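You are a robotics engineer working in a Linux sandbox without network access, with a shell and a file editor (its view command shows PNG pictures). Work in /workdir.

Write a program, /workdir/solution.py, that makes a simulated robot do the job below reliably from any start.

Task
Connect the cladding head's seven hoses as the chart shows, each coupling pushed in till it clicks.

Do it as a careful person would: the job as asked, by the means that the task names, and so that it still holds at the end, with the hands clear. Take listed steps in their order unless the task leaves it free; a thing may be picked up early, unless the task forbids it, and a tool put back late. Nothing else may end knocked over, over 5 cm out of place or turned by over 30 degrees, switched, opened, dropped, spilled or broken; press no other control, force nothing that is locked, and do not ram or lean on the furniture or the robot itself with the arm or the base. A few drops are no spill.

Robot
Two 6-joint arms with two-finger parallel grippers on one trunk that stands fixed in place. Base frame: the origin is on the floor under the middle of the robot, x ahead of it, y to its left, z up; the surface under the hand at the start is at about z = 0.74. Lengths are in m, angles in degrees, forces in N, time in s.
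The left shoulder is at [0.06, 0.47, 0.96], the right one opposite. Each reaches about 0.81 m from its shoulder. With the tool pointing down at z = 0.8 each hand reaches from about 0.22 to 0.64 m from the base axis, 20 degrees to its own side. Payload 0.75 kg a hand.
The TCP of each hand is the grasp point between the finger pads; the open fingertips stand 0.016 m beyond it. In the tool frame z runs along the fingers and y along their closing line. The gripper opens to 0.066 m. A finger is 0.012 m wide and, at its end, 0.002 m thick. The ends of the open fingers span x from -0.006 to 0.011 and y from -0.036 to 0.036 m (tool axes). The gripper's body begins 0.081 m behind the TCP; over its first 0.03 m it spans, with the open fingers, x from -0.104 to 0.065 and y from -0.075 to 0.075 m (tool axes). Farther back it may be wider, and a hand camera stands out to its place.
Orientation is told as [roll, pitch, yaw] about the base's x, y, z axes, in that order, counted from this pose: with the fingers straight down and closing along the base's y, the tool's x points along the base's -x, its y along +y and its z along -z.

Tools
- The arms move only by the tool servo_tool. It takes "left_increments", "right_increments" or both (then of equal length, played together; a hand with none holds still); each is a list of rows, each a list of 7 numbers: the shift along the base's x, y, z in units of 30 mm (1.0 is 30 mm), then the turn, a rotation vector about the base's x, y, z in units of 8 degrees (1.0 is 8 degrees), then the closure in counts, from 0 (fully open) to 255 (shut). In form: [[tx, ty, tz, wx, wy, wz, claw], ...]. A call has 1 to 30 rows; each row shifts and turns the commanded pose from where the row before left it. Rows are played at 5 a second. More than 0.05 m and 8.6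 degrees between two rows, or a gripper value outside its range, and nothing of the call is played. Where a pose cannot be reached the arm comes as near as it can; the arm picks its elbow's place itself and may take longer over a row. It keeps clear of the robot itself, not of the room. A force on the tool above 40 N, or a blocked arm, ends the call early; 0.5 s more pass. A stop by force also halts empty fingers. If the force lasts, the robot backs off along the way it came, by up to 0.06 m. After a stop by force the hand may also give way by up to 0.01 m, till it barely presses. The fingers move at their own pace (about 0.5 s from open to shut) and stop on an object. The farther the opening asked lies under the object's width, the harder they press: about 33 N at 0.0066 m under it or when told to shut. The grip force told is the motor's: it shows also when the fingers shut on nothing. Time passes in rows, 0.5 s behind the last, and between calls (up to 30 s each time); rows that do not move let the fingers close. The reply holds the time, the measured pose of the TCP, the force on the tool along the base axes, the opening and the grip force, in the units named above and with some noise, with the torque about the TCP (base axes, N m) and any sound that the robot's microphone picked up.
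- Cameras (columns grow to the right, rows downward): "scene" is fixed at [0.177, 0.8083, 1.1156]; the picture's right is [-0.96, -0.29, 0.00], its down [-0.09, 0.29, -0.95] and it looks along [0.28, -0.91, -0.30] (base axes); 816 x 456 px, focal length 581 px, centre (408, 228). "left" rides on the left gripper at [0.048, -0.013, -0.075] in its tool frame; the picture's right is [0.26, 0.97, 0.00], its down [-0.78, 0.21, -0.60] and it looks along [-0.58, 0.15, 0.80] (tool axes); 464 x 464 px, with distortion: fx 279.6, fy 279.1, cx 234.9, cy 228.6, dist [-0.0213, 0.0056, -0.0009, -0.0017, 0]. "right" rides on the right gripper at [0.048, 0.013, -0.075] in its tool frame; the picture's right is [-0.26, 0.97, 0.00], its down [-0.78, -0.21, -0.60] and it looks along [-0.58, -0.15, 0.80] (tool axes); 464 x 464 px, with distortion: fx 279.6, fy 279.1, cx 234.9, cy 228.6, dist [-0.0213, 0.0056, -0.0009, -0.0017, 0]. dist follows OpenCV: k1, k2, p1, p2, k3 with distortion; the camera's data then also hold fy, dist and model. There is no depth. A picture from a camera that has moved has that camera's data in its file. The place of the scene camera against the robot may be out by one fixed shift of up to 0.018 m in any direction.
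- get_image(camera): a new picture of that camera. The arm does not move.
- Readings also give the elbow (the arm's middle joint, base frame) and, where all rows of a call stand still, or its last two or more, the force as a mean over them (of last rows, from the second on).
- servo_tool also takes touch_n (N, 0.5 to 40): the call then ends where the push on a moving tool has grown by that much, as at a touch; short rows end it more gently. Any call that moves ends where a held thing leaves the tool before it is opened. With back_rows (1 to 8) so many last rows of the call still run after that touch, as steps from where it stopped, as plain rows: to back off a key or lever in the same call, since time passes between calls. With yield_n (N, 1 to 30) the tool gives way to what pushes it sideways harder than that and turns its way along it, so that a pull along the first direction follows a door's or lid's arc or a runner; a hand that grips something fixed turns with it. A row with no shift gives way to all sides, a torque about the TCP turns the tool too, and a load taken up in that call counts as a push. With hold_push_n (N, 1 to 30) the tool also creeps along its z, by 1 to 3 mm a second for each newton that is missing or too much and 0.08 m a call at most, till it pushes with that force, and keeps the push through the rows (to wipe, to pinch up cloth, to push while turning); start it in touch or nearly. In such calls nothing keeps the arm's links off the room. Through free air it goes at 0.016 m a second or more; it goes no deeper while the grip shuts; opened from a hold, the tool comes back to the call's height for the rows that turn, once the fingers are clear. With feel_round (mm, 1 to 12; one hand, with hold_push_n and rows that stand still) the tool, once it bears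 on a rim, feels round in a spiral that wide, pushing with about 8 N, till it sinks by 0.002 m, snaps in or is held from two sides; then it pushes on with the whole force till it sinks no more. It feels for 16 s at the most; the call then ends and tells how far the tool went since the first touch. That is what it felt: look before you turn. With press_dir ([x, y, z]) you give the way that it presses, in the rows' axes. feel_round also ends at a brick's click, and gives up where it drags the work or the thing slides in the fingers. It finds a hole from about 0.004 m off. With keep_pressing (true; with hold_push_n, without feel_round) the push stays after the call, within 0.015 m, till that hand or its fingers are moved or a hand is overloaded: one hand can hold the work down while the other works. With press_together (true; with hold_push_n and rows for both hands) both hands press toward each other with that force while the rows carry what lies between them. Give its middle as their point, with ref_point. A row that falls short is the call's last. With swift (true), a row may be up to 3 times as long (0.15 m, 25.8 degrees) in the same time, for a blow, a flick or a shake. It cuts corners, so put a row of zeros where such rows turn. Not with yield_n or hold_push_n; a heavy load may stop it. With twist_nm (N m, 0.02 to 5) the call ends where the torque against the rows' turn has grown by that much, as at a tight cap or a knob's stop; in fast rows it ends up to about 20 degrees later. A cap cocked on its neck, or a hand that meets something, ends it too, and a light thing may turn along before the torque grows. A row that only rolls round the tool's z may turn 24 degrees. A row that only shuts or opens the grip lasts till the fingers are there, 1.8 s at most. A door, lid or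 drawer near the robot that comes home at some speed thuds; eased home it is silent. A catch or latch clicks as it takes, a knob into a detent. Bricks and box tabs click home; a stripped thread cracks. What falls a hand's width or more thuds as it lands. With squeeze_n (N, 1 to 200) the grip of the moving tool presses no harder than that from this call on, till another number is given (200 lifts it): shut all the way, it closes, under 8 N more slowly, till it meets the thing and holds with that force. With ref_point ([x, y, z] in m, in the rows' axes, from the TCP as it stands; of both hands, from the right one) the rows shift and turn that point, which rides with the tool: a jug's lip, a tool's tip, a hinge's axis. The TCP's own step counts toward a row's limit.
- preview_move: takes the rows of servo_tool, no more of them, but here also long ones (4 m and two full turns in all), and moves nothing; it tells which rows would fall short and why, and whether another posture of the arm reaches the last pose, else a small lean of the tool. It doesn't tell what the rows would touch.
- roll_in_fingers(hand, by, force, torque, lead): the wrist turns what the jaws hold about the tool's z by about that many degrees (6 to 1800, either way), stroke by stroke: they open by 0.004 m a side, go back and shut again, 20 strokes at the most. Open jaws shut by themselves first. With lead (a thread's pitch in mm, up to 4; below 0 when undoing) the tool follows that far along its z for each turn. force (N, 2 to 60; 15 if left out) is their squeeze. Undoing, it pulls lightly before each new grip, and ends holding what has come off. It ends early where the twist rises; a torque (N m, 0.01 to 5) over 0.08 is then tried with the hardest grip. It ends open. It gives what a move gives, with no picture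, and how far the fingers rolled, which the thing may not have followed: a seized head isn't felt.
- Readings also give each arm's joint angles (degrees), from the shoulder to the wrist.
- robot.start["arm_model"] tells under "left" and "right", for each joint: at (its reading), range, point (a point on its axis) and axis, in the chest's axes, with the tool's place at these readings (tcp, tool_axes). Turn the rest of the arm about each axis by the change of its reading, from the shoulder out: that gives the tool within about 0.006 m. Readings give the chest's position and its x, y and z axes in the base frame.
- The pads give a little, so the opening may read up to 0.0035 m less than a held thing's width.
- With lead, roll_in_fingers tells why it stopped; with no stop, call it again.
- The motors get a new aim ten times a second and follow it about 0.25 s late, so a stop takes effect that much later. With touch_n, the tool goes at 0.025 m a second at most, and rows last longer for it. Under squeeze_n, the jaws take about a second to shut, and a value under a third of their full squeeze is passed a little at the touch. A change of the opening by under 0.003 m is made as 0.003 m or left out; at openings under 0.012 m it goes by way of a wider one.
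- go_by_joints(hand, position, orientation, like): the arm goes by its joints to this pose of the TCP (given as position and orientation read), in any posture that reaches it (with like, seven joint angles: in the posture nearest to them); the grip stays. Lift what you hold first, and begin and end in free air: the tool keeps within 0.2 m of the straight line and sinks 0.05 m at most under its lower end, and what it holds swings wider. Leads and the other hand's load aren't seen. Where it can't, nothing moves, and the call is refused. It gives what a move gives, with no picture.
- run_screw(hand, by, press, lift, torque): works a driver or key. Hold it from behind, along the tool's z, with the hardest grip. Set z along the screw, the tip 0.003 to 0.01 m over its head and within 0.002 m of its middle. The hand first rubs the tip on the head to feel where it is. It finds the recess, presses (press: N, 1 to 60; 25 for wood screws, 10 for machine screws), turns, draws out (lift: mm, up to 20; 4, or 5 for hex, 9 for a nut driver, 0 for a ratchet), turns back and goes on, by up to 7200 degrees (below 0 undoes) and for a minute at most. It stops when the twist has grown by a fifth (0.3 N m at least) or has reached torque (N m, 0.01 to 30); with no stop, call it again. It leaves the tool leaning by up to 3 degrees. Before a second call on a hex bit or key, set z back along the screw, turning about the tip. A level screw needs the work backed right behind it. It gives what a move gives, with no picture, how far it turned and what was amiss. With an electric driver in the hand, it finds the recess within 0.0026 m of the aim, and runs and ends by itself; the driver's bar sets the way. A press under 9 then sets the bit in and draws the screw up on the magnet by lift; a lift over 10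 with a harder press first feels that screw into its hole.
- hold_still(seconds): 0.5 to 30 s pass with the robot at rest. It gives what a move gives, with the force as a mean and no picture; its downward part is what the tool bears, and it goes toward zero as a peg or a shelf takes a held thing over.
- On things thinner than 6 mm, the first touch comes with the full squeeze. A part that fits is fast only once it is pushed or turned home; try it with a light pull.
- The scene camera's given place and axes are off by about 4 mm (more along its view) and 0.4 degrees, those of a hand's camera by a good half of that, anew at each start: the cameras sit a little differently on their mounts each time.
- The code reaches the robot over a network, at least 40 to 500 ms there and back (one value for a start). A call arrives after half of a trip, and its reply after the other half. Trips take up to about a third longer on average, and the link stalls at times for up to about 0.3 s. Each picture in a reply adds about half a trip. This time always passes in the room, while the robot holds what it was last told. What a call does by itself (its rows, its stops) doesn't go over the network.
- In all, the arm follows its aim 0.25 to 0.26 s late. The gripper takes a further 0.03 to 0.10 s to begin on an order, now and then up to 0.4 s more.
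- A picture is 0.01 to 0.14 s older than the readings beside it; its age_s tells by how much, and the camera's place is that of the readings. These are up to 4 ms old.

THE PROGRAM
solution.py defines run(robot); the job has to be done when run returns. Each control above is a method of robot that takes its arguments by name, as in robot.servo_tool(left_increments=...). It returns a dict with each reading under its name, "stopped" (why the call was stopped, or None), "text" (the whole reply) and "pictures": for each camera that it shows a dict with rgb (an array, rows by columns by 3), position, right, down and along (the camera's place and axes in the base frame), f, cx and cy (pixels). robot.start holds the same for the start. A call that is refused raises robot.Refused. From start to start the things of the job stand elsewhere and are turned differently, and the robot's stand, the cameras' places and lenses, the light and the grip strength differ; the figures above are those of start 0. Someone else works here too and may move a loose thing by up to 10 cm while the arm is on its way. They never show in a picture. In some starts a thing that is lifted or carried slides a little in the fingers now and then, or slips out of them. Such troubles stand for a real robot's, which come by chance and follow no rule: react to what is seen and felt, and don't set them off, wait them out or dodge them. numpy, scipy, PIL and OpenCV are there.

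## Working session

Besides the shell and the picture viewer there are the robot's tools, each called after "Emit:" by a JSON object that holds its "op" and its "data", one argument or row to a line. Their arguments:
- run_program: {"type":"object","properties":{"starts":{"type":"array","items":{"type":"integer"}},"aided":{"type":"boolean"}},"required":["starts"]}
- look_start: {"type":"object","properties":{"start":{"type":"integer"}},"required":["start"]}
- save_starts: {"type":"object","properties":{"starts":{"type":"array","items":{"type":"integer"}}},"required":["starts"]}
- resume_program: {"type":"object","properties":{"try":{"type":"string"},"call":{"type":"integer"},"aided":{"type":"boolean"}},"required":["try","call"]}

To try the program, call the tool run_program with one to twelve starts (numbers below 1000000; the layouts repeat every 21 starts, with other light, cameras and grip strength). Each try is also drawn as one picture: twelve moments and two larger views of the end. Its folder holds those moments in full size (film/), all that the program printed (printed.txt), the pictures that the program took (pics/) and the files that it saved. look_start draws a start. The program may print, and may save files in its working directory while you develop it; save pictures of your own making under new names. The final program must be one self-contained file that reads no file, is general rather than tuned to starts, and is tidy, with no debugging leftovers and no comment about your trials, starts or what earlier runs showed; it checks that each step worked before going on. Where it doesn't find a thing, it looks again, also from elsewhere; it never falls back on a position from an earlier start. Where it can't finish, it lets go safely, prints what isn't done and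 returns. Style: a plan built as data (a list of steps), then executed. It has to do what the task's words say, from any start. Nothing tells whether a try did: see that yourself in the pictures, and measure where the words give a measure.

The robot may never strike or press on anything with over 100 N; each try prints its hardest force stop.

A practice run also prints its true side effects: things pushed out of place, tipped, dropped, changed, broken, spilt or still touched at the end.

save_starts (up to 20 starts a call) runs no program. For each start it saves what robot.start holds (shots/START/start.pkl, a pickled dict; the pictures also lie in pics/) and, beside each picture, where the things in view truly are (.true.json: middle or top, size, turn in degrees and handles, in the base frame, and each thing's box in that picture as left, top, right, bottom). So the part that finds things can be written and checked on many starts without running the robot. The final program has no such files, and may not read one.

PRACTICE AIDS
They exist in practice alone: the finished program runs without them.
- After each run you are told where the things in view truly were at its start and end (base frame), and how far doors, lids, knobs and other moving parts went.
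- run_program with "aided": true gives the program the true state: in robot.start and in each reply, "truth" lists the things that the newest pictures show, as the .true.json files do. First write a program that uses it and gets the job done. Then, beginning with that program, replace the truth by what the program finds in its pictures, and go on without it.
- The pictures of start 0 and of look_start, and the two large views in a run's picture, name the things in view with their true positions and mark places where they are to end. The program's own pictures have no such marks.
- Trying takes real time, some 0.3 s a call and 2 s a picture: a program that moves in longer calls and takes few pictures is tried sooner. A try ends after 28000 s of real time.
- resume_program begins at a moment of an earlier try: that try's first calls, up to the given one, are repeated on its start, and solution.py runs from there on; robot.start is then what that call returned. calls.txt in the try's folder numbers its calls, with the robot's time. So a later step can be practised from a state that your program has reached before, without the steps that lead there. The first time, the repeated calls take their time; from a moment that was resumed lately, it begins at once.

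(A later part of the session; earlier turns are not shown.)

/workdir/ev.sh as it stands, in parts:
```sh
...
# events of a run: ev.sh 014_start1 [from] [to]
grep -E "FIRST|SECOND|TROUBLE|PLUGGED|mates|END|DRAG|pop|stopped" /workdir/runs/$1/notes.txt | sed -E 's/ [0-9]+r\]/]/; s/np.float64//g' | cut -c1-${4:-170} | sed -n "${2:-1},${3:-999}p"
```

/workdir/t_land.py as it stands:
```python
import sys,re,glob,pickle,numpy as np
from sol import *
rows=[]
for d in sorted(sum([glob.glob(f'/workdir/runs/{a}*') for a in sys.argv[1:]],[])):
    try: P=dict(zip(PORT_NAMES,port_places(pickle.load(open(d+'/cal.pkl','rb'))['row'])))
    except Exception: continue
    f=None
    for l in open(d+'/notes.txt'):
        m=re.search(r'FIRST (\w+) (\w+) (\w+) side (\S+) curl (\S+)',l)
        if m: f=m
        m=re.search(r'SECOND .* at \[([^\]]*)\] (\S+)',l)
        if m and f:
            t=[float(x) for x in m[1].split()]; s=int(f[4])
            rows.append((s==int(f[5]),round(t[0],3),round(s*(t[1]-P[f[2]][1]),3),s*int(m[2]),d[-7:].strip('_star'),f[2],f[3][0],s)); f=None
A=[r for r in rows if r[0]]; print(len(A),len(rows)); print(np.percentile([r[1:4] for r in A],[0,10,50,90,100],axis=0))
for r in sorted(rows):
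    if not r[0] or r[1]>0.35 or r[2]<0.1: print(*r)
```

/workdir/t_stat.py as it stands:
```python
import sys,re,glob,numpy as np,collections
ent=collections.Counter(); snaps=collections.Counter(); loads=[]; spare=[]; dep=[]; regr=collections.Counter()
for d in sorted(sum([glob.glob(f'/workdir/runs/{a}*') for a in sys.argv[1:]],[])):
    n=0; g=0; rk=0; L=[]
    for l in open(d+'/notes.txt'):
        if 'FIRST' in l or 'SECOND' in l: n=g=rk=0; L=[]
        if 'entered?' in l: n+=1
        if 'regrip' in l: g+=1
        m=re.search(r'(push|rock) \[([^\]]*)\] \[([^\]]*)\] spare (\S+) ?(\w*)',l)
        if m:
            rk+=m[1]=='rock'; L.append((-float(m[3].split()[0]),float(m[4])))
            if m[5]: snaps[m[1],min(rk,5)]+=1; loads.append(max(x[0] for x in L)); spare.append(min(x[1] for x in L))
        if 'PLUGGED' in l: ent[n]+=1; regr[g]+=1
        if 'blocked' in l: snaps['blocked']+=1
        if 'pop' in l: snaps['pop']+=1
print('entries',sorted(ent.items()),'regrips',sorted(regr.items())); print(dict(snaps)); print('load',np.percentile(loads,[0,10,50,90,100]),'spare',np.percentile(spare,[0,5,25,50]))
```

Emit:
{"op": "run_program", "data": {
  "starts": [11,12,13,14,15,16,17,18,19,4,5,7],
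  "aided": true
}}

```text
start 11: the program ran to its end; ended at 1079 s after 991 calls; force stops 0; side effects: none; picture: runs/028_start11/film.png
truly, at the start (base frame, m): white hose middle [0.321, 0.271, 0.746]; white hose coupling middle [0.411, 0.363, 0.747], turned -55.0 degrees; white hose coupling middle [0.433, 0.319, 0.747], turned -53.0 degrees; white hose middle [0.334, 0.205, 0.745]; white hose coupling middle [0.453, 0.245, 0.747], turned -83.0 degrees; white hose coupling middle [0.459, 0.195, 0.747], turned -83.0 degrees; white hose middle [0.404, -0.057, 0.75]; white hose coupling middle [0.497, 0.027, 0.747], turned -64.0 degrees; white hose coupling middle [0.52, -0.022, 0.747], turned -64.0 degrees; white hose middle [0.366, -0.165, 0.744]; white hose coupling middle [0.49, -0.185, 0.747], turned -111.0 degrees; white hose coupling middle [0.47, -0.235, 0.747], turned -111.0 degrees; blue hose middle [0.305, -0.028, 0.744]; blue hose coupling middle [0.427, -0.058, 0.747], turned -116.0 degrees; blue hose coupling middle [0.403, -0.107, 0.747], turned -116.0 degrees; red hose middle [0.386, -0.349, 0.744]
truly, at the end (base frame, m): white hose middle [0.428, 0.198, 0.763]; white hose coupling middle [0.533, 0.076, 0.778], turned 88.0 degrees; white hose coupling middle [0.533, 0.32, 0.778], turned 91.0 degrees; white hose middle [0.436, 0.141, 0.76]; white hose coupling middle [0.533, 0.281, 0.778], turned -88.0 degrees; white hose coupling middle [0.533, 0.001, 0.778], turned -92.0 degrees; white hose middle [0.414, 0.172, 0.768]; white hose coupling middle [0.533, 0.244, 0.778], turned -90.0 degrees; white hose coupling middle [0.533, 0.114, 0.778], turned -91.0 degrees; white hose middle [0.417, 0.126, 0.762];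 white hose coupling middle [0.533, 0.206, 0.778], turned -89.0 degrees; white hose coupling middle [0.533, 0.038, 0.778], turned -91.0 degrees; blue hose middle [0.416, -0.122, 0.764]; blue hose coupling middle [0.532, -0.038, 0.778], turned -89.0 degrees; blue hose coupling middle [0.533, -0.206, 0.778], turned -91.0 degrees; red hose middle [0.416, -0.158, 0.766]
All seven hoses are connected.

start 12: the program ran to its end; ended at 1770 s after 1361 calls; force stops 6, the hardest at 58 N; side effects: none; picture: runs/028_start12/film.png
truly, at the start (base frame, m): white hose middle [0.27, 0.323, 0.744]; white hose coupling middle [0.396, 0.323, 0.747], turned -102.0 degrees; white hose coupling middle [0.385, 0.27, 0.747], turned -102.0 degrees; white hose middle [0.373, 0.246, 0.748]; white hose coupling middle [0.483, 0.299, 0.747], turned -73.0 degrees; white hose coupling middle [0.499, 0.247, 0.747], turned -73.0 degrees; white hose middle [0.342, -0.074, 0.744]; white hose coupling middle [0.429, 0.017, 0.747], turned -56.0 degrees; white hose coupling middle [0.459, -0.027, 0.747], turned -56.0 degrees; white hose middle [0.388, -0.199, 0.749]; white hose coupling middle [0.514, -0.178, 0.747], turned -93.0 degrees; white hose coupling middle [0.507, -0.245, 0.747], turned -96.0 degrees; blue hose middle [0.401, -0.186, 0.749]; blue hose coupling middle [0.486, -0.092, 0.747], turned -53.0 degrees; blue hose coupling middle [0.517, -0.138, 0.747], turned -56.0 degrees; red hose middle [0.317, -0.26, 0.747]
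truly, at the end (base frame, m): white hose middle [0.416, 0.121, 0.768]; white hose coupling middle [0.533, 0.206, 0.778], turned -89.0 degrees; white hose coupling middle [0.533, 0.039, 0.778], turned -91.0 degrees; white hose middle [0.434, 0.141, 0.763]; white hose coupling middle [0.533, 0.282, 0.778], turned -88.0 degrees; white hose coupling middle [0.533, 0.001, 0.778], turned -92.0 degrees; white hose middle [0.427, 0.197, 0.763]; white hose coupling middle [0.533, 0.32, 0.778], turned -88.0 degrees; white hose coupling middle [0.533, 0.077, 0.778], turned -91.0 degrees; white hose middle [0.416, 0.18, 0.764]; white hose coupling middle [0.533, 0.244, 0.778], turned -90.0 degrees; white hose coupling middle [0.533, 0.114, 0.778], turned -90.0 degrees; blue hose middle [0.417, -0.122, 0.764]; blue hose coupling middle [0.533, -0.206, 0.778], turned 89.0 degrees; blue hose coupling middle [0.533, -0.038, 0.778], turned 92.0 degrees; red hose middle [0.416, -0.159, 0.762]
All seven hoses are connected.

start 13: the program ran to its end; ended at 1401 s after 1300 calls; force stops 0; side effects: none; picture: runs/028_start13/film.png
truly, at the start (base frame, m): white hose middle [0.3, 0.319, 0.744]; white hose coupling middle [0.424, 0.336, 0.747], turned -94.0 degrees; white hose coupling middle [0.42, 0.282, 0.747], turned -94.0 degrees; white hose middle [0.291, 0.233, 0.744]; white hose coupling middle [0.415, 0.207, 0.747], turned -115.0 degrees; white hose coupling middle [0.392, 0.158, 0.747], turned -115.0 degrees; white hose middle [0.334, -0.072, 0.744]; white hose coupling middle [0.455, -0.039, 0.747], turned -87.0 degrees; white hose coupling middle [0.458, -0.093, 0.747], turned -87.0 degrees; white hose middle [0.281, -0.307, 0.746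]; white hose coupling middle [0.387, -0.246, 0.747], turned -71.0 degrees; white hose coupling middle [0.402, -0.277, 0.747], turned -65.0 degrees; blue hose middle [0.381, -0.24, 0.744]; blue hose coupling middle [0.493, -0.18, 0.747], turned -75.0 degrees; blue hose coupling middle [0.506, -0.233, 0.747], turned -73.0 degrees; red hose middle [0.394, -0.336, 0.746]
truly, at the end (base frame, m): white hose middle [0.416, 0.071, 0.764]; white hose coupling middle [0.533, 0.156, 0.778], turned -89.0 degrees; white hose coupling middle [0.532, -0.011, 0.778], turned -92.0 degrees; white hose middle [0.428, 0.147, 0.76]; white hose coupling middle [0.533, 0.27, 0.778], turned -89.0 degrees; white hose coupling middle [0.533, 0.027, 0.778], turned -92.0 degrees; white hose middle [0.436, 0.091, 0.761]; white hose coupling middle [0.533, 0.232, 0.778], turned -89.0 degrees; white hose coupling middle [0.532, -0.049, 0.778], turned -92.0 degrees; white hose middle [0.419, 0.128, 0.78]; white hose coupling middle [0.533, 0.194, 0.778], turned 91.0 degrees; white hose coupling middle [0.533, 0.064, 0.778], turned -90.0 degrees; blue hose middle [0.417, -0.171, 0.762]; blue hose coupling middle [0.533, -0.088, 0.778], turned -90.0 degrees; blue hose coupling middle [0.533, -0.255, 0.778], turned -91.0 degrees; red hose middle [0.416, -0.209, 0.768]
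All seven hoses are connected.

start 14: the program ran to its end; ended at 1462 s after 1174 calls; force stops 0; side effects: none; picture: runs/028_start14/film.png
truly, at the start (base frame, m): white hose middle [0.33, 0.326, 0.745]; white hose coupling middle [0.452, 0.36, 0.747], turned -85.0 degrees; white hose coupling middle [0.452, 0.32, 0.747], turned -80.0 degrees; white hose middle [0.336, 0.27, 0.745]; white hose coupling middle [0.457, 0.23, 0.747], turned -119.0 degrees; white hose coupling middle [0.428, 0.187, 0.747], turned -120.0 degrees; white hose middle [0.368, 0.031, 0.745]; white hose coupling middle [0.488, 0.019, 0.747], turned -108.0 degrees; white hose coupling middle [0.486, -0.012, 0.747], turned -100.0 degrees; white hose middle [0.348, -0.181, 0.744]; white hose coupling middle [0.473, -0.168, 0.747], turned -96.0 degrees; white hose coupling middle [0.467, -0.221, 0.747], turned -96.0 degrees; blue hose middle [0.303, -0.096, 0.744]; blue hose coupling middle [0.424, -0.065, 0.747], turned -88.0 degrees; blue hose coupling middle [0.426, -0.119, 0.747], turned -88.0 degrees; red hose middle [0.277, -0.4, 0.744]
truly, at the end (base frame, m): white hose middle [0.427, 0.197, 0.761]; white hose coupling middle [0.533, 0.32, 0.778], turned -88.0 degrees; white hose coupling middle [0.533, 0.077, 0.778], turned -92.0 degrees; white hose middle [0.416, 0.121, 0.763]; white hose coupling middle [0.533, 0.206, 0.778], turned -89.0 degrees; white hose coupling middle [0.533, 0.038, 0.778], turned -91.0 degrees; white hose middle [0.436, 0.141, 0.761]; white hose coupling middle [0.533, 0.282, 0.778], turned -88.0 degrees; white hose coupling middle [0.532, 0.001, 0.778], turned -92.0 degrees; white hose middle [0.413, 0.18, 0.764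]; white hose coupling middle [0.533, 0.244, 0.778], turned -89.0 degrees; white hose coupling middle [0.533, 0.114, 0.778], turned -90.0 degrees; blue hose middle [0.417, -0.121, 0.761]; blue hose coupling middle [0.533, -0.038, 0.778], turned -89.0 degrees; blue hose coupling middle [0.533, -0.206, 0.778], turned -90.0 degrees; red hose middle [0.416, -0.165, 0.777]
All seven hoses are connected.

start 15: the program ran to its end; ended at 1325 s after 1261 calls; force stops 0; side effects: none; picture: runs/028_start15/film.png
truly, at the start (base frame, m): white hose middle [0.26, 0.344, 0.744]; white hose coupling middle [0.385, 0.325, 0.747], turned -111.0 degrees; white hose coupling middle [0.365, 0.275, 0.747], turned -111.0 degrees; white hose middle [0.365, 0.249, 0.746]; white hose coupling middle [0.486, 0.268, 0.747], turned -90.0 degrees; white hose coupling middle [0.486, 0.214, 0.747], turned -90.0 degrees; white hose middle [0.3, -0.01, 0.744]; white hose coupling middle [0.424, 0.009, 0.747], turned -94.0 degrees; white hose coupling middle [0.421, -0.045, 0.747], turned -94.0 degrees; white hose middle [0.303, -0.222, 0.744]; white hose coupling middle [0.422, -0.181, 0.747], turned -83.0 degrees; white hose coupling middle [0.428, -0.234, 0.747], turned -83.0 degrees; blue hose middle [0.389, -0.081, 0.748]; blue hose coupling middle [0.487, -0.002, 0.747], turned -63.0 degrees; blue hose coupling middle [0.511, -0.051, 0.747], turned -63.0 degrees; red hose middle [0.408, -0.367, 0.744]
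truly, at the end (base frame, m): white hose middle [0.428, 0.197, 0.761]; white hose coupling middle [0.533, 0.076, 0.778], turned -92.0 degrees; white hose middle [0.435, 0.143, 0.762]; white hose coupling middle [0.533, 0.001, 0.778], turned -92.0 degrees; white hose middle [0.417, 0.127, 0.765]; white hose coupling middle [0.533, 0.039, 0.778], turned -92.0 degrees; white hose middle [0.42, 0.171, 0.779]; white hose coupling middle [0.533, 0.114, 0.778], turned -91.0 degrees; blue hose middle [0.428, -0.107, 0.775]; blue hose coupling middle [0.532, -0.038, 0.777], turned -93.0 degrees; blue hose coupling middle [0.533, -0.206, 0.778], turned -91.0 degrees; red hose middle [0.416, -0.16, 0.771]; red hose coupling middle [0.533, -0.076, 0.778], turned -91.0 degrees; red hose coupling middle [0.533, -0.244, 0.778], turned -91.0 degrees; green hose middle [0.429, -0.197, 0.765]; green hose coupling middle [0.533, -0.281, 0.778], turned -92.0 degrees
All seven hoses are connected.

start 16: the program ran to its end; ended at 1363 s after 1260 calls; force stops 0; side effects: none; picture: runs/028_start16/film.png
truly, at the start (base frame, m): white hose middle [0.345, 0.279, 0.744]; white hose coupling middle [0.452, 0.345, 0.747], turned -71.0 degrees; white hose coupling middle [0.47, 0.294, 0.747], turned -71.0 degrees; white hose middle [0.284, 0.188, 0.744]; white hose coupling middle [0.393, 0.25, 0.747], turned -73.0 degrees; white hose coupling middle [0.409, 0.198, 0.747], turned -73.0 degrees; white hose middle [0.328, 0.029, 0.744]; white hose coupling middle [0.454, 0.02, 0.747], turned -106.0 degrees; white hose coupling middle [0.439, -0.03, 0.747], turned -105.0 degrees; white hose middle [0.337, -0.192, 0.744]; white hose coupling middle [0.463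, -0.182, 0.747], turned -98.0 degrees; white hose coupling middle [0.455, -0.236, 0.747], turned -98.0 degrees; blue hose middle [0.382, -0.075, 0.744]; blue hose coupling middle [0.503, -0.041, 0.747], turned -86.0 degrees; blue hose coupling middle [0.506, -0.094, 0.747], turned -86.0 degrees; red hose middle [0.286, -0.395, 0.744]
truly, at the end (base frame, m): white hose middle [0.437, 0.14, 0.76]; white hose coupling middle [0.533, 0.282, 0.778], turned -88.0 degrees; white hose coupling middle [0.533, 0.001, 0.778], turned -92.0 degrees; white hose middle [0.428, 0.198, 0.76]; white hose coupling middle [0.533, 0.32, 0.778], turned -89.0 degrees; white hose coupling middle [0.533, 0.077, 0.778], turned -91.0 degrees; white hose middle [0.416, 0.123, 0.762]; white hose coupling middle [0.533, 0.206, 0.778], turned -90.0 degrees; white hose coupling middle [0.533, 0.039, 0.778], turned -92.0 degrees; white hose middle [0.413, 0.18, 0.762]; white hose coupling middle [0.533, 0.244, 0.778], turned -89.0 degrees; white hose coupling middle [0.532, 0.114, 0.778], turned -90.0 degrees; blue hose middle [0.417, -0.121, 0.761]; blue hose coupling middle [0.533, -0.038, 0.778], turned -89.0 degrees; blue hose coupling middle [0.533, -0.205, 0.778], turned -91.0 degrees; red hose middle [0.416, -0.158, 0.763]
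All seven hoses are connected.

start 17: the program ran to its end; ended at 1084 s after 1020 calls; force stops 0; side effects: none; picture: runs/028_start17/film.png
truly, at the start (base frame, m): white hose middle [0.386, 0.269, 0.744]; white hose coupling middle [0.479, 0.352, 0.747], turned -63.0 degrees; white hose coupling middle [0.508, 0.306, 0.747], turned -60.0 degrees; white hose middle [0.323, 0.238, 0.746]; white hose coupling middle [0.449, 0.228, 0.747], turned -105.0 degrees; white hose coupling middle [0.435, 0.185, 0.747], turned -102.0 degrees; white hose middle [0.365, 0.043, 0.746]; white hose coupling middle [0.486, 0.023, 0.747], turned -112.0 degrees; white hose coupling middle [0.473, -0.023, 0.747], turned -111.0 degrees; white hose middle [0.294, -0.221, 0.744]; white hose coupling middle [0.409, -0.169, 0.747], turned -78.0 degrees; white hose coupling middle [0.42, -0.222, 0.747], turned -78.0 degrees; blue hose middle [0.394, -0.09, 0.744]; blue hose coupling middle [0.514, -0.129, 0.747], turned -120.0 degrees; blue hose coupling middle [0.487, -0.175, 0.747], turned -120.0 degrees; red hose middle [0.469, -0.451, 0.744]
truly, at the end (base frame, m): white hose middle [0.436, 0.141, 0.76]; white hose coupling middle [0.533, 0.282, 0.778], turned -88.0 degrees; white hose coupling middle [0.533, 0.001, 0.778], turned -92.0 degrees; white hose middle [0.428, 0.198, 0.76]; white hose coupling middle [0.533, 0.32, 0.778], turned -89.0 degrees; white hose coupling middle [0.533, 0.077, 0.778], turned -92.0 degrees; white hose middle [0.432, 0.123, 0.764]; white hose coupling middle [0.533, 0.038, 0.778], turned -91.0 degrees; white hose coupling middle [0.533, 0.206, 0.778], turned -89.0 degrees; white hose middle [0.413, 0.178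, 0.765]; white hose coupling middle [0.533, 0.244, 0.778], turned -90.0 degrees; white hose coupling middle [0.533, 0.114, 0.778], turned -91.0 degrees; blue hose middle [0.416, -0.121, 0.763]; blue hose coupling middle [0.533, -0.038, 0.778], turned -89.0 degrees; blue hose coupling middle [0.533, -0.206, 0.778], turned -91.0 degrees; red hose middle [0.416, -0.159, 0.765]
All seven hoses are connected.

start 18: the program ran to its end; ended at 1856 s after 1472 calls; force stops 0; side effects: none; picture: runs/028_start18/film.png
truly, at the start (base frame, m): white hose middle [0.311, 0.457, 0.746]; white hose coupling middle [0.415, 0.386, 0.747], turned 70.0 degrees; white hose coupling middle [0.441, 0.45, 0.747], turned 75.0 degrees; white hose middle [0.33, 0.292, 0.744]; white hose coupling middle [0.451, 0.263, 0.747], turned -115.0 degrees; white hose coupling middle [0.43, 0.214, 0.747], turned -116.0 degrees; white hose middle [0.35, -0.008, 0.744]; white hose coupling middle [0.473, 0.02, 0.747], turned -90.0 degrees; white hose coupling middle [0.473, -0.034, 0.747], turned -90.0 degrees; white hose middle [0.288, -0.252, 0.745]; white hose coupling middle [0.39, -0.176, 0.747], turned -64.0 degrees; white hose coupling middle [0.413, -0.233, 0.747], turned -69.0 degrees; blue hose middle [0.388, -0.166, 0.744]; blue hose coupling middle [0.494, -0.098, 0.747], turned -70.0 degrees; blue hose coupling middle [0.513, -0.149, 0.747], turned -70.0 degrees; red hose middle [0.375, -0.334, 0.744]
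truly, at the end (base frame, m): white hose middle [0.416, 0.122, 0.765]; white hose coupling middle [0.533, 0.038, 0.778], turned 88.0 degrees; white hose coupling middle [0.532, 0.206, 0.778], turned 90.0 degrees; white hose middle [0.446, 0.197, 0.765]; white hose coupling middle [0.532, 0.077, 0.778], turned -92.0 degrees; white hose coupling middle [0.533, 0.32, 0.778], turned -88.0 degrees; white hose middle [0.437, 0.14, 0.759]; white hose coupling middle [0.533, 0.001, 0.778], turned -92.0 degrees; white hose middle [0.413, 0.178, 0.763]; white hose coupling middle [0.532, 0.114, 0.778], turned -91.0 degrees; blue hose middle [0.417, -0.121, 0.76]; blue hose coupling middle [0.533, -0.038, 0.778], turned -90.0 degrees; red hose middle [0.416, -0.159, 0.763]; red hose coupling middle [0.533, -0.076, 0.778], turned -91.0 degrees; green hose middle [0.432, -0.199, 0.761]; green hose coupling middle [0.533, -0.282, 0.778], turned -92.0 degrees
All seven hoses are connected.

start 19: the program ran to its end; ended at 1379 s after 1048 calls; force stops 1, the hardest at 44 N; side effects: none; picture: runs/028_start19/film.png
truly, at the start (base frame, m): white hose middle [0.389, 0.408, 0.744]; white hose coupling middle [0.502, 0.463, 0.747], turned -76.0 degrees; white hose coupling middle [0.515, 0.411, 0.747], turned -76.0 degrees; white hose middle [0.299, 0.334, 0.744]; white hose coupling middle [0.424, 0.351, 0.747], turned -92.0 degrees; white hose coupling middle [0.419, 0.299, 0.747], turned -95.0 degrees; white hose middle [0.303, 0.109, 0.744]; white hose coupling middle [0.426, 0.105, 0.747], turned -102.0 degrees; white hose coupling middle [0.422, 0.085, 0.747], turned -89.0 degrees; white hose middle [0.287, -0.062, 0.744]; white hose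 coupling middle [0.411, -0.082, 0.747], turned -112.0 degrees; white hose coupling middle [0.392, -0.133, 0.747], turned -112.0 degrees; blue hose middle [0.333, 0.035, 0.744]; blue hose coupling middle [0.458, 0.029, 0.747], turned -105.0 degrees; blue hose coupling middle [0.444, -0.023, 0.747], turned -105.0 degrees; red hose middle [0.34, -0.205, 0.744]
truly, at the end (base frame, m): white hose middle [0.437, 0.24, 0.76]; white hose coupling middle [0.533, 0.382, 0.778], turned -88.0 degrees; white hose coupling middle [0.533, 0.1, 0.778], turned -92.0 degrees; white hose middle [0.417, 0.223, 0.761]; white hose coupling middle [0.533, 0.306, 0.778], turned -89.0 degrees; white hose coupling middle [0.533, 0.138, 0.778], turned -90.0 degrees; white hose middle [0.427, 0.297, 0.76]; white hose coupling middle [0.532, 0.419, 0.778], turned -88.0 degrees; white hose coupling middle [0.533, 0.176, 0.778], turned -92.0 degrees; white hose middle [0.413, 0.279, 0.763]; white hose coupling middle [0.533, 0.344, 0.778], turned -90.0 degrees; white hose coupling middle [0.533, 0.214, 0.778], turned -90.0 degrees; blue hose middle [0.416, -0.022, 0.761]; blue hose coupling middle [0.533, 0.062, 0.778], turned -89.0 degrees; blue hose coupling middle [0.532, -0.106, 0.778], turned -91.0 degrees; red hose middle [0.416, -0.059, 0.764]
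All seven hoses are connected.

start 4: the program ran to its end; ended at 1227 s after 1137 calls; force stops 0; side effects: none; picture: runs/028_start4/film.png
truly, at the start (base frame, m): white hose middle [0.289, 0.357, 0.744]; white hose coupling middle [0.415, 0.352, 0.747], turned -105.0 degrees; white hose coupling middle [0.401, 0.299, 0.747], turned -105.0 degrees; white hose middle [0.384, 0.165, 0.744]; white hose coupling middle [0.491, 0.232, 0.747], turned -70.0 degrees; white hose coupling middle [0.509, 0.181, 0.747], turned -70.0 degrees; white hose middle [0.339, -0.072, 0.748]; white hose coupling middle [0.464, -0.051, 0.747], turned 106.0 degrees; white hose coupling middle [0.453, -0.074, 0.749], turned 75.0 degrees; white hose middle [0.294, -0.164, 0.744]; white hose coupling middle [0.418, -0.18, 0.747], turned -110.0 degrees; white hose coupling middle [0.4, -0.231, 0.747], turned -110.0 degrees; blue hose middle [0.384, -0.161, 0.745]; blue hose coupling middle [0.506, -0.133, 0.747], turned -93.0 degrees; blue hose coupling middle [0.503, -0.187, 0.747], turned -93.0 degrees; red hose middle [0.371, -0.42, 0.744]
truly, at the end (base frame, m): white hose middle [0.428, 0.198, 0.76]; white hose coupling middle [0.533, 0.076, 0.778], turned -91.0 degrees; white hose middle [0.437, 0.141, 0.76]; white hose coupling middle [0.533, 0.0, 0.778], turned -92.0 degrees; white hose middle [0.417, 0.122, 0.764]; white hose coupling middle [0.533, 0.038, 0.778], turned 89.0 degrees; white hose middle [0.413, 0.179, 0.763]; white hose coupling middle [0.533, 0.114, 0.778], turned -90.0 degrees; blue hose middle [0.416, -0.126, 0.764]; blue hose coupling middle [0.533, -0.038, 0.778], turned -88.0 degrees; blue hose coupling middle [0.533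, -0.206, 0.778], turned -91.0 degrees; red hose middle [0.416, -0.16, 0.766]; red hose coupling middle [0.533, -0.076, 0.778], turned -89.0 degrees; red hose coupling middle [0.533, -0.244, 0.778], turned -90.0 degrees; green hose middle [0.417, -0.197, 0.76]; green hose coupling middle [0.533, -0.114, 0.778], turned -88.0 degrees
All seven hoses are connected.

start 5: the program ran to its end; ended at 1261 s after 1209 calls; force stops 0; side effects: none; picture: runs/028_start5/film.png
truly, at the start (base frame, m): white hose middle [0.388, 0.263, 0.744]; white hose coupling middle [0.512, 0.288, 0.747], turned -91.0 degrees; white hose coupling middle [0.511, 0.234, 0.747], turned -91.0 degrees; white hose middle [0.387, 0.147, 0.744]; white hose coupling middle [0.513, 0.154, 0.747], turned -99.0 degrees; white hose coupling middle [0.504, 0.101, 0.747], turned -99.0 degrees; white hose middle [0.369, -0.139, 0.749]; white hose coupling middle [0.472, -0.064, 0.747], turned -65.0 degrees; white hose coupling middle [0.491, -0.113, 0.747], turned -65.0 degrees; white hose middle [0.278, -0.345, 0.745]; white hose coupling middle [0.389, -0.285, 0.747], turned -72.0 degrees; white hose coupling middle [0.397, -0.319, 0.747], turned -65.0 degrees; blue hose middle [0.387, -0.152, 0.744]; blue hose coupling middle [0.507, -0.191, 0.747], turned -120.0 degrees; blue hose coupling middle [0.48, -0.238, 0.747], turned -120.0 degrees; red hose middle [0.319, -0.411, 0.746]
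truly, at the end (base frame, m): white hose middle [0.416, 0.022, 0.761]; white hose coupling middle [0.532, 0.106, 0.778], turned -89.0 degrees; white hose middle [0.427, 0.097, 0.76]; white hose coupling middle [0.533, 0.22, 0.778], turned -89.0 degrees; white hose coupling middle [0.532, -0.023, 0.778], turned -92.0 degrees; white hose middle [0.436, 0.04, 0.76]; white hose coupling middle [0.533, 0.181, 0.778], turned -88.0 degrees; white hose middle [0.315, -0.406, 0.747]; white hose coupling middle [0.338, -0.291, 0.747], turned -180.0 degrees; white hose coupling middle [0.362, -0.292, 0.748], turned 149.0 degrees; blue hose middle [0.416, -0.222, 0.766]; blue hose coupling middle [0.533, -0.306, 0.778], turned -91.0 degrees; red hose middle [0.416, -0.263, 0.766]; red hose coupling middle [0.533, -0.344, 0.778], turned -91.0 degrees; green hose middle [0.42, -0.287, 0.763]; green hose coupling middle [0.533, -0.214, 0.778], turned -89.0 degrees
Not done: start one end of the white hose from 3 to A (a place is out of reach)
Not done: click in one end of the white hose from 3 to A 
Not done: start the other end of the white hose from 3 to A 
Not done: click in the other end of the white hose from 3 to A

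start 7: the program ran to its end; ended at 972 s after 900 calls; force stops 0; side effects: none; picture: runs/028_start7/film.png
truly, at the start (base frame, m): white hose middle [0.422, 0.346, 0.744]; white hose coupling middle [0.511, 0.256, 0.747], turned -123.0 degrees; white hose middle [0.264, 0.073, 0.744]; white hose coupling middle [0.39, 0.061, 0.747], turned -108.0 degrees; white hose coupling middle [0.373, 0.009, 0.747], turned -108.0 degrees; white hose middle [0.362, -0.121, 0.745]; white hose coupling middle [0.476, -0.086, 0.747], turned -89.0 degrees; white hose coupling middle [0.491, -0.13, 0.747], turned -83.0 degrees; white hose middle [0.359, -0.358, 0.744]; white hose coupling middle [0.465, -0.297, 0.747], turned -66.0 degrees; white hose coupling middle [0.486, -0.347, 0.747], turned -66.0 degrees; blue hose middle [0.302, -0.203, 0.744]; blue hose coupling middle [0.419, -0.156, 0.747], turned -81.0 degrees; blue hose coupling middle [0.428, -0.21, 0.747], turned -81.0 degrees; red hose middle [0.319, -0.468, 0.744]; red hose coupling middle [0.408, -0.38, 0.747], turned -58.0 degrees
truly, at the end (base frame, m): white hose middle [0.428, 0.097, 0.76]; white hose coupling middle [0.533, -0.024, 0.778], turned -91.0 degrees; white hose middle [0.416, 0.022, 0.761]; white hose coupling middle [0.532, 0.106, 0.778], turned -89.0 degrees; white hose coupling middle [0.533, -0.062, 0.778], turned -91.0 degrees; white hose middle [0.436, 0.041, 0.76]; white hose coupling middle [0.532, -0.1, 0.778], turned -92.0 degrees; white hose middle [0.426, 0.086, 0.767]; white hose coupling middle [0.533, 0.014, 0.778], turned -91.0 degrees; blue hose middle [0.416, -0.222, 0.762]; blue hose coupling middle [0.533, -0.138, 0.778], turned -89.0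 degrees; blue hose coupling middle [0.533, -0.306, 0.778], turned -91.0 degrees; red hose middle [0.416, -0.259, 0.763]; red hose coupling middle [0.533, -0.176, 0.778], turned -89.0 degrees; red hose coupling middle [0.533, -0.344, 0.777], turned -90.0 degrees; green hose middle [0.417, -0.297, 0.76]
All seven hoses are connected.
```

```bash
cd /workdir; for s in 11 12 13 14 15 16 17 18 19 4 5 7; do echo "== $s: $(grep -E "TROUBLE|AGAIN|SHIFT|pop|EMPTY" runs/028_start$s/notes.txt | sed -E 's/ [0-9]+s [0-9]+r\]//; s/TROUBLE (the )?//; s/\[//' | cut -c1-48 | tr '\n' ';')"; done; python3 t_stat.py 028; python3 t_land.py 028
```

```text
== 11: 541 no loose white coupling can be taken up;565 SHIFT right [ 0.3228 -0.0284  0.756 ] 67;
== 12: 129 coupling has shifted too far in the fingers;135 EMPTY ARGON;539 coupling has shifted too far in the fingers;545 EMPTY C;803 coupling can't be made out in the fingers;888 stopped in row 2 (right hand): the force on ;918 stopped in row 2 (right hand): the force on ;950 fingers met something on their way down;980 stopped in row 2 (right hand): the force on ;1012 fingers met something on their way down;1042 stopped in row 2 (right hand): the force on;1068 SHIFT right [ 0.4063 -0.2405  0.756 ] 46;
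== 13: 483 coupling has shifted too far in the fingers;489 EMPTY C;569 coupling has shifted too far in the fingers;575 EMPTY C;638 coupling slipped out of the fingers;764 nipple did not go into the port;770 EMPTY 4;1111 no loose red coupling can be taken up;1135 SHIFT right [ 0.3195 -0.3041  0.756 ] 98;
== 14: 236 nipple did not go into the port;242 EMPTY GAS;607 coupling has shifted too far in the fingers;613 EMPTY C;
== 15: 354 coupling slipped out of the fingers;448 coupling slipped out of the fingers;890 fingers missed the coupling's body;996 coupling did not click;999 EMPTY COLD;
== 16: 367 coupling slipped out of the fingers;566 nipple did not go into the port;572 EMPTY C;775 nipple did not go into the port;781 EMPTY 4;
== 17: 337 coupling has shifted too far in the fingers;343 EMPTY B;
== 18: 406 nipple did not go into the port;412 EMPTY 1;998 nipple did not go into the port;1132 nipple did not go into the port;
== 19: 452 coupling has shifted too far in the fingers;538 hose's free end can't be taken up;652 coupling did not click;655 EMPTY 3;
== 4: 437 fingers can't get at the coupling;496 port is out of reach with this hold;503 EMPTY C;870 coupling has shifted too far in the fingers;876 EMPTY COLD;
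== 5: 501 a place is out of reach;542 a place is out of reach;583 a place is out of reach;624 a place is out of reach;665 a place is out of reach;706 a place is out of reach;747 a place is out of reach;788 a place is out of reach;829 a place is out of reach;1071 coupling has shifted too far in the fingers;1077 EMPTY WARM;1112 fingers missed the coupling's body;
== 7: 798 coupling slipped out of the fingers;
entries [(1, 137), (2, 19), (3, 7), (5, 3)] regrips [(0, 2), (1, 164)]
{('rock', 2): 28, ('push', 0): 56, ('rock', 1): 70, ('rock', 3): 3, ('push', 1): 7, 'blocked': 1}
load [12.4  17.93 21.15 23.87 27.5 ] spare [-0.8   -0.3    1.075  4.35 ]
83 83
[[ 2.230e-01 -8.000e-02 -1.360e+02]
 [ 2.604e-01  1.322e-01  9.120e+01]
 [ 2.890e-01  1.900e-01  1.020e+02]
 [ 3.156e-01  2.100e-01  1.170e+02]
 [ 5.120e-01  2.370e-01  1.390e+02]]
True 0.293 -0.075 -136 11 C r 1
True 0.319 -0.08 -134 11 B l 1
True 0.384 0.133 106 18 B l 1
True 0.491 0.151 21 12 3 l -1
True 0.512 0.109 25 19 GAS l -1
```

```bash
cd /workdir && grep -E "FIRST|SECOND|TROUBLE|PLUGGED|SHIFT|AGAIN|take " runs/028_start5/notes.txt | sed -E 's/ [0-9]+s [0-9]+r\]/]/' | cut -c1-130 | sed -n 1,64p | tail -42
```

```text
[440] take right white [ 0.2826 -0.0967  0.747 ] -103 slope -0.0 score 0.93 hold 0.03 0.015 0.015
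[477] PLUGGED C
[489] FIRST white A right side 1 curl 1 giver right cost 9.0 at [ 0.4109 -0.3114  0.7469] of 3
[494] take right white [ 0.4118 -0.3114  0.7471] 24 slope -0.0 score 0.93 hold 0.026 0.015 0.015
[501] TROUBLE a place is out of reach
[530] FIRST white A right side 1 curl 1 giver right cost 8.8 at [ 0.4117 -0.3133  0.7468] of 3
[535] take right white [ 0.4118 -0.3134  0.7472] 17 slope -0.0 score 0.95 hold 0.03 0.015 0.015
[542] TROUBLE a place is out of reach
[571] FIRST white A right side 1 curl 1 giver right cost 8.5 at [ 0.4143 -0.309   0.7467] of 3
[576] take right white [ 0.4141 -0.3091  0.7472] 17 slope -0.0 score 0.98 hold 0.03 0.015 0.015
[583] TROUBLE a place is out of reach
[612] FIRST white A right side 1 curl 1 giver right cost 8.4 at [ 0.4155 -0.304   0.7469] of 4
[617] take right white [ 0.4155 -0.3039  0.7472] 17 slope -0.0 score 0.99 hold 0.03 0.015 0.015
[624] TROUBLE a place is out of reach
[653] FIRST white A right side 1 curl 1 giver right cost 8.3 at [ 0.4178 -0.2984  0.7468] of 3
[658] take right white [ 0.418  -0.2984  0.7471] 16 slope -0.0 score 0.99 hold 0.03 0.015 0.015
[665] TROUBLE a place is out of reach
[694] FIRST white A right side 1 curl 1 giver right cost 8.3 at [ 0.4201 -0.2967  0.7467] of 3
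[699] take right white [ 0.4205 -0.2967  0.7471] 16 slope -0.0 score 0.97 hold 0.03 0.015 0.015
[706] TROUBLE a place is out of reach
[735] FIRST white A right side 1 curl 1 giver right cost 8.2 at [ 0.4185 -0.2921  0.7467] of 3
[740] take right white [ 0.419  -0.2921  0.747 ] 17 slope -0.0 score 0.99 hold 0.03 0.015 0.015
[747] TROUBLE a place is out of reach
[776] FIRST white A right side 1 curl 1 giver right cost 8.2 at [ 0.4181 -0.2905  0.7468] of 3
[781] take right white [ 0.418  -0.2908  0.7472] 16 slope -0.0 score 0.98 hold 0.03 0.015 0.015
[788] TROUBLE a place is out of reach
[817] FIRST white A right side 1 curl 1 giver right cost 8.2 at [ 0.4163 -0.2871  0.7468] of 3
[822] take right white [ 0.4166 -0.2871  0.7472] 16 slope -0.0 score 0.97 hold 0.03 0.015 0.015
[829] TROUBLE a place is out of reach
[844] FIRST blue IN right side -1 curl -1 giver right cost 1.6 at [ 0.5204 -0.2039  0.7464] of 2
[849] take right blue [ 0.5208 -0.2031  0.7473] -30 slope 0.0 score 0.7 hold 0.03 0.015 0.015
[887] PLUGGED IN
[899] SECOND blue COLD right giver right cost 2.4 at [ 0.3347 -0.3169  0.7611] -87
[904] take right blue [ 0.3356 -0.3174  0.7623] -88 slope 0.1 score 0.91 hold 0.026 0.015 0.015
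[941] PLUGGED COLD
[953] FIRST red OUT right side -1 curl -1 giver right cost 1.4 at [ 0.4326 -0.4314  0.7466] of 2
[958] take right red [ 0.4337 -0.4313  0.7471] -28 slope -0.0 score 0.96 hold 0.03 0.015 0.015
[995] PLUGGED OUT
[1007] SECOND red WARM right giver right cost 1.3 at [ 0.3141 -0.4072  0.7475] -79
[1012] take right red [ 0.3151 -0.4079  0.7574] -79 slope 0.01 score 0.89 hold 0.033 0.015 0.015
[1071] TROUBLE the coupling has shifted too far in the fingers
[1102] SECOND red WARM right giver right cost 4.0 at [ 0.4029 -0.3871  0.7467] -64
```

```bash
cd /workdir && n(){ awk -v a=$2 -v b=$3 '{k=substr($1,2)+0; if(k>=a&&k<=b)print}' runs/028_start$1/notes.txt | sed -E 's/ [0-9]+s [0-9]+r\]/]/; s/ +/ /g' | grep -vE "SURVEY${4:+|$4}" | cut -c1-${5:-150}; }; n 12 880 955 ; echo; n 19 600 655 " in \["
```

```text
[885] FIRST blue IN right side -1 curl -1 giver right cost 6.7 at [ 0.5223 -0.096 0.7469] of 2
[887] close [ 0.5215 -0.0951 0.7465] -0.01 0.61
[888] >> stopped in row 2 (right hand): the force on the tool passed its limit at 45 N (the readings are from after the stop); the commanded pose is n
[888] TROUBLE stopped in row 2 (right hand): the force on the tool passed its limit at 45 N (the readings are from after the stop); the commanded pose
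[914] FIRST blue IN right side -1 curl -1 giver right cost 6.0 at [ 0.5435 -0.1172 0.7472] of 2
[917] close [ 0.5424 -0.1144 0.7475] 0.01 0.59
[918] >> stopped in row 2 (right hand): the force on the tool passed its limit at 57 N (the readings are from after the stop); the commanded pose is n
[918] TROUBLE stopped in row 2 (right hand): the force on the tool passed its limit at 57 N (the readings are from after the stop); the commanded pose
[944] FIRST blue COLD right side 1 curl 1 giver right cost 11.8 at [ 0.5205 -0.0963 0.7469] of 2
[947] close [ 0.5213 -0.0952 0.7464] -0.02 0.7
[949] close [ 0.521 -0.0961 0.7467] -0.04 0.66
[949] take right blue [ 0.5212 -0.0959 0.7472] 65 slope -0.0 score 0.64 hold 0.03 0.015 0.009
[950] >> stopped in row 2 (right hand): the force on the tool passed its limit at 58 N (the readings are from after the stop); the commanded pose is n
[950] TROUBLE the fingers met something on their way down

[600] push [ 6.8 -0.2 -0.4] [-24.5 3.6 1.2] spare 6.6 
[601] >> None ['heard: snap']
[601] rock [10.5 2.9 0.1] [-23.7 2. 1.1] spare 8.5 snap
[603] PLUGGED C
[615] FIRST white 3 left side -1 curl -1 giver left cost 3.4 at [ 0.4303 -0.1025 0.7466] of 3
[618] close [ 0.431 -0.1028 0.7465] -0.02 0.91
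[620] close [ 0.4296 -0.1017 0.7479] 0.0 0.87
[620] take left white [ 0.43 -0.1018 0.7474] -24 slope 0.0 score 0.89 hold 0.03 0.015 0.015
[624] down [ 0.5 -1.1 3.5] [-0.6 0.8 0.9]
[626] held 0.0122 [-24.3 -0.8 29.6] [-0.886 0.004 0.463] 0.79 0.77
[633] line 3 0.028 moved [-6.9 -0. -3.4] -10.0 score 0.34 hole False
[636] line 3 0.013 moved [-7.1 -0. -2.7] -8.9 score 0.25 hole False
[639] front [-1. -0.2 0.7] [-3.4 0.3 0.8]
[645] entered? True 7.0 [-0. 0.5 -2.2] score 0.17 feel False eased [-3.5 0.1 2.5]
[649] straddle [-0.5 0.6 1.1]
[650] regrip 0.0 [ 0.2 -0.6 0.1]
[652] in port 3 1.4 0.14
[652] TROUBLE the coupling did not click
[655] in port 3 13.5 0.12
[655] EMPTY 3
```

```bash
cd /workdir && n(){ awk -v a=$2 -v b=$3 '{k=substr($1,2)+0; if(k>=a&&k<=b)print}' runs/028_start$1/notes.txt | sed -E 's/ [0-9]+s [0-9]+r\]/]/; s/ +/ /g' | grep -E "held|line|entered" | cut -c1-120; }; for a in "13 660 764" "14 130 236" "16 460 566" "18 895 998"; do echo == $a; n $a; done
```

```text
== 13 660 764
[677] held 0.0125 [-28.1 0.1 19.5] [-0.968 -0.006 0.251] 0.72 0.93
[683] line 4 0.028 moved [ 0.2 0.1 -0.8] -1.0 score 0.71 hole [-0. 0.1 -0. ]
[686] line 4 0.013 moved [ 0.2 0.1 -0.9] -1.1 score 0.73 hole [-0. 0. -0.]
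[693] entered? False 2.2 [ 0. -0.7 -0.7] score 0.6 feel False eased [-5. 2.7 2.2]
[698] line 4 0.028 moved [-1. 0. -1.1] -2.9 score 0.7 hole [-0.1 0. -0.1]
[701] line 4 0.013 moved [-1. 0. -1.1] -3.1 score 0.67 hole [ 0. -0.1 0. ]
[708] entered? False 0.6 [ 0. -1. 0.1] score 0.58 feel False eased [-2.2 1.3 3.6]
[713] line 4 0.028 moved [-0.3 0.1 -2. ] -4.0 score 0.75 hole [-0.1 0. -0.2]
[716] line 4 0.013 moved [-0.6 0. -1.7] -3.7 score 0.68 hole [0.1 0. 0.1]
[720] >> stopped in row 5 (left hand): it sank and bears again, or is held from two sides; the commanded pose is now the
[726] entered? False 5.2 [ 0. -0.1 -4.7] score 0.19 feel True eased [-5.3 3.3 5.3]
[732] line 4 0.028 moved [-7. -0.1 -1.6] -5.3 score 0.69 hole [-0.1 0.4 -0.1]
[735] line 4 0.013 moved [-7.3 -0. -1.3] -4.6 score 0.64 hole [ 0.4 -0.3 0.4]
[745] entered? False 1.5 [ 0. -0.1 -0.4] score 0.17 feel False eased [-5. 3.4 1.8]
[751] line 4 0.028 moved [-5. -0.1 -0.8] -2.7 score 0.59 hole [0.1 0.1 0.2]
[754] line 4 0.013 moved [-4.8 -0.1 -1. ] -2.7 score 0.52 hole [0.2 0. 0.2]
[758] >> stopped in row 5 (left hand): it sank and bears again, or is held from two sides; the commanded pose is now the
[760] entered? False 11.4 [ 0. -2.6 10.8] score 0.17 feel True eased [-6.2 3.6 0.6]
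== 14 130 236
[148] held 0.0126 [-16.7 -0.5 18.7] [-0.966 -0.019 0.256] 0.95 1.0
[154] line GAS 0.028 moved [ 0.1 0. -0.5] -0.7 score 0.53 hole [-0.1 0.5 -0.2]
[157] line GAS 0.013 moved [ 0.2 -0. -0.5] -0.2 score 0.45 hole [-0.2 0.4 -0.4]
[169] entered? False 6.2 [-0. -0.7 -1.4] score 0.38 feel False eased [-6.3 -4.3 3.1]
[175] line GAS 0.028 moved [-5.2 0. 0.4] -0.6 score 0.54 hole [-0.2 0.2 -0.2]
[178] line GAS 0.013 moved [-4.8 0. -0.2] -1.3 score 0.45 hole [-0.3 0.3 -0.4]
[185] entered? False 0.6 [ 0. 0.4 -0.8] score 0.48 feel False eased [-5.2 -4.5 3.2]
[190] line GAS 0.028 moved [-0.3 0.1 -1.6] -3.5 score 0.7 hole [-0.1 0.1 -0.2]
[193] line GAS 0.013 moved [-0.3 0. -1.7] -3.6 score 0.57 hole [-0.3 0.3 -0.3]
[197] >> stopped in row 5 (right hand): it sank and bears again, or is held from two sides; the commanded pose is now th
[202] entered? False 3.9 [ 0. 0.2 -4.3] score 0.47 feel True eased [-9.7 -6.2 -0.9]
[208] line GAS 0.028 moved [-2.1 0. 1.1] 1.7 score 0.4 hole [-0.2 0. -0.2]
[211] line GAS 0.013 moved [-2.9 0. -1.2] -2.8 score 0.54 hole [-0.3 0.1 -0.3]
[218] entered? False -1.2 [ 0. 2.6 -3.9] score 0.34 feel False eased [-3.6 -2. 1.3]
[223] line GAS 0.028 moved [ 0.1 0.1 -0.3] -1.3 score 0.64 hole [-0.2 0.1 -0.3]
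[226] line GAS 0.013 moved [ 0.6 0. -0.9] -2.4 score 0.58 hole [-0.1 0.2 -0.1]
[232] entered? False -1.3 [-0.1 -6.1 7.7] score 0.55 feel True eased [-13.5 -3. -0.3]
== 16 460 566
[478] held 0.0125 [-28.4 -0.1 25.3] [-0.932 0.018 0.362] 0.66 0.57
[485] line C 0.028 moved [ 0.2 -0. -0.6] -0.6 score 0.48 hole [0. 0. 0.1]
[488] line C 0.013 moved [ 0.2 -0. -0.5] -0.4 score 0.46 hole [-0.3 -0. -0.5]
[496] entered? False -0.5 [ 0. -1.5 0.3] score 0.47 feel False eased [-2.6 2.7 2.7]
[501] line C 0.028 moved [ 0. 0. -1.4] -1.6 score 0.53 hole [-0.1 0.2 -0.2]
[504] line C 0.013 moved [ 0.1 0. -1.5] -1.7 score 0.47 hole [0. 0. 0.]
[511] entered? False 0.6 [ 0. -0.4 0.6] score 0.44 feel False eased [-4.5 4.2 1.8]
[516] line C 0.028 moved [-0.2 -0. -1. ] -1.5 score 0.56 hole [-0. 0.4 -0. ]
[519] line C 0.013 moved [-0.1 -0. -0.9] -1.2 score 0.44 hole [ 0.2 -0. 0.3]
[523] >> stopped in row 5 (left hand): it sank and bears again, or is held from two sides; the commanded pose is now the
[528] entered? False 6.1 [ 0. -1.3 -3.8] score 0.29 feel True eased [-3.2 3.3 4.6]
[533] line C 0.028 moved [-2.9 -0. 0.4] -0.5 score 0.29 hole [-0. 0.2 -0.1]
[536] line C 0.013 moved [-3.1 -0. 1.5] 1.3 score 0.31 hole [-0. 0.1 -0.1]
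[545] entered? False 2.6 [ 0. -0.2 -0.7] score 0.35 feel False eased [-4.3 4. 4.1]
[550] line C 0.028 moved [-1.8 0. -0.5] -1.8 score 0.22 hole [-0. 0.2 -0. ]
[553] line C 0.013 moved [-0.2 -0. 0.2] 0.1 score 0.27 hole [0.2 0.1 0.3]
[557] >> stopped in row 5 (left hand): it sank and bears again, or is held from two sides; the commanded pose is now the
[563] entered? False 5.5 [-0. 0.5 1.4] score 0.18 feel True eased [-7.9 8. 4.9]
== 18 895 998
[904] held 0.0126 [-28. 2.1 17.9] [-0.965 0.055 0.258] 0.58 1.0
[910] line 3 0.028 moved [ 0.5 0. -0.7] -0.9 score 0.47 hole [0.4 0.4 0.7]
[913] line 3 0.013 moved [ 0.9 0. -1.2] -1.9 score 0.42 hole [0.5 0.1 0.8]
[920] entered? False 2.1 [-0. -0.7 0.7] score 0.4 feel False eased [-4.6 2.3 3.1]
[925] line 3 0.028 moved [-0.4 -0. -1. ] -2.3 score 0.51 hole [0.4 0.1 0.7]
[928] line 3 0.013 moved [-0.3 -0. -1.2] -2.7 score 0.43 hole [0.6 0. 0.9]
[936] entered? False 5.1 [-0. -0.2 -1.6] score 0.42 feel False eased [-4.1 0.5 3.1]
[941] line 3 0.028 moved [-4.4 -0. 1.2] 0.2 score 0.5 hole [0.4 0.3 0.9]
[944] line 3 0.013 moved [-4.1 -0. 0.7] -0.8 score 0.51 hole [0.5 0.2 0.9]
[948] >> stopped in row 5 (left hand): it sank and bears again, or is held from two sides; the commanded pose is now the
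[954] entered? False 3.6 [-0. -0.5 0.1] score 0.52 feel True eased [-6.3 3.1 5.8]
[960] line 3 0.028 moved [-4.4 -0.1 2.9] 1.9 score 0.53 hole [0. 0.4 0.1]
[963] line 3 0.013 moved [-2.6 -0.1 0.6] -1.2 score 0.57 hole [0.5 0.3 1.2]
[966] line 3 0.013 moved [-4.3 -0.1 2.7] 1.5 score 0.53 hole [0.5 0.4 0.9]
[976] entered? False -0.7 [-0. -0.3 2.4] score 0.59 feel False eased [-5.8 1.5 5.4]
[982] line 3 0.028 moved [-3.1 -0. 1.3] 1.3 score 0.5 hole [0.3 0.1 0.7]
[985] line 3 0.013 moved [-3. -0. 1.] 0.5 score 0.44 hole [0.5 0.9 0.9]
[989] >> stopped in row 5 (left hand): it sank and bears again, or is held from two sides; the commanded pose is now the
[995] entered? False 1.2 [-0. -0.8 1.2] score 0.3 feel True eased [-11.8 5.4 8.4]
```

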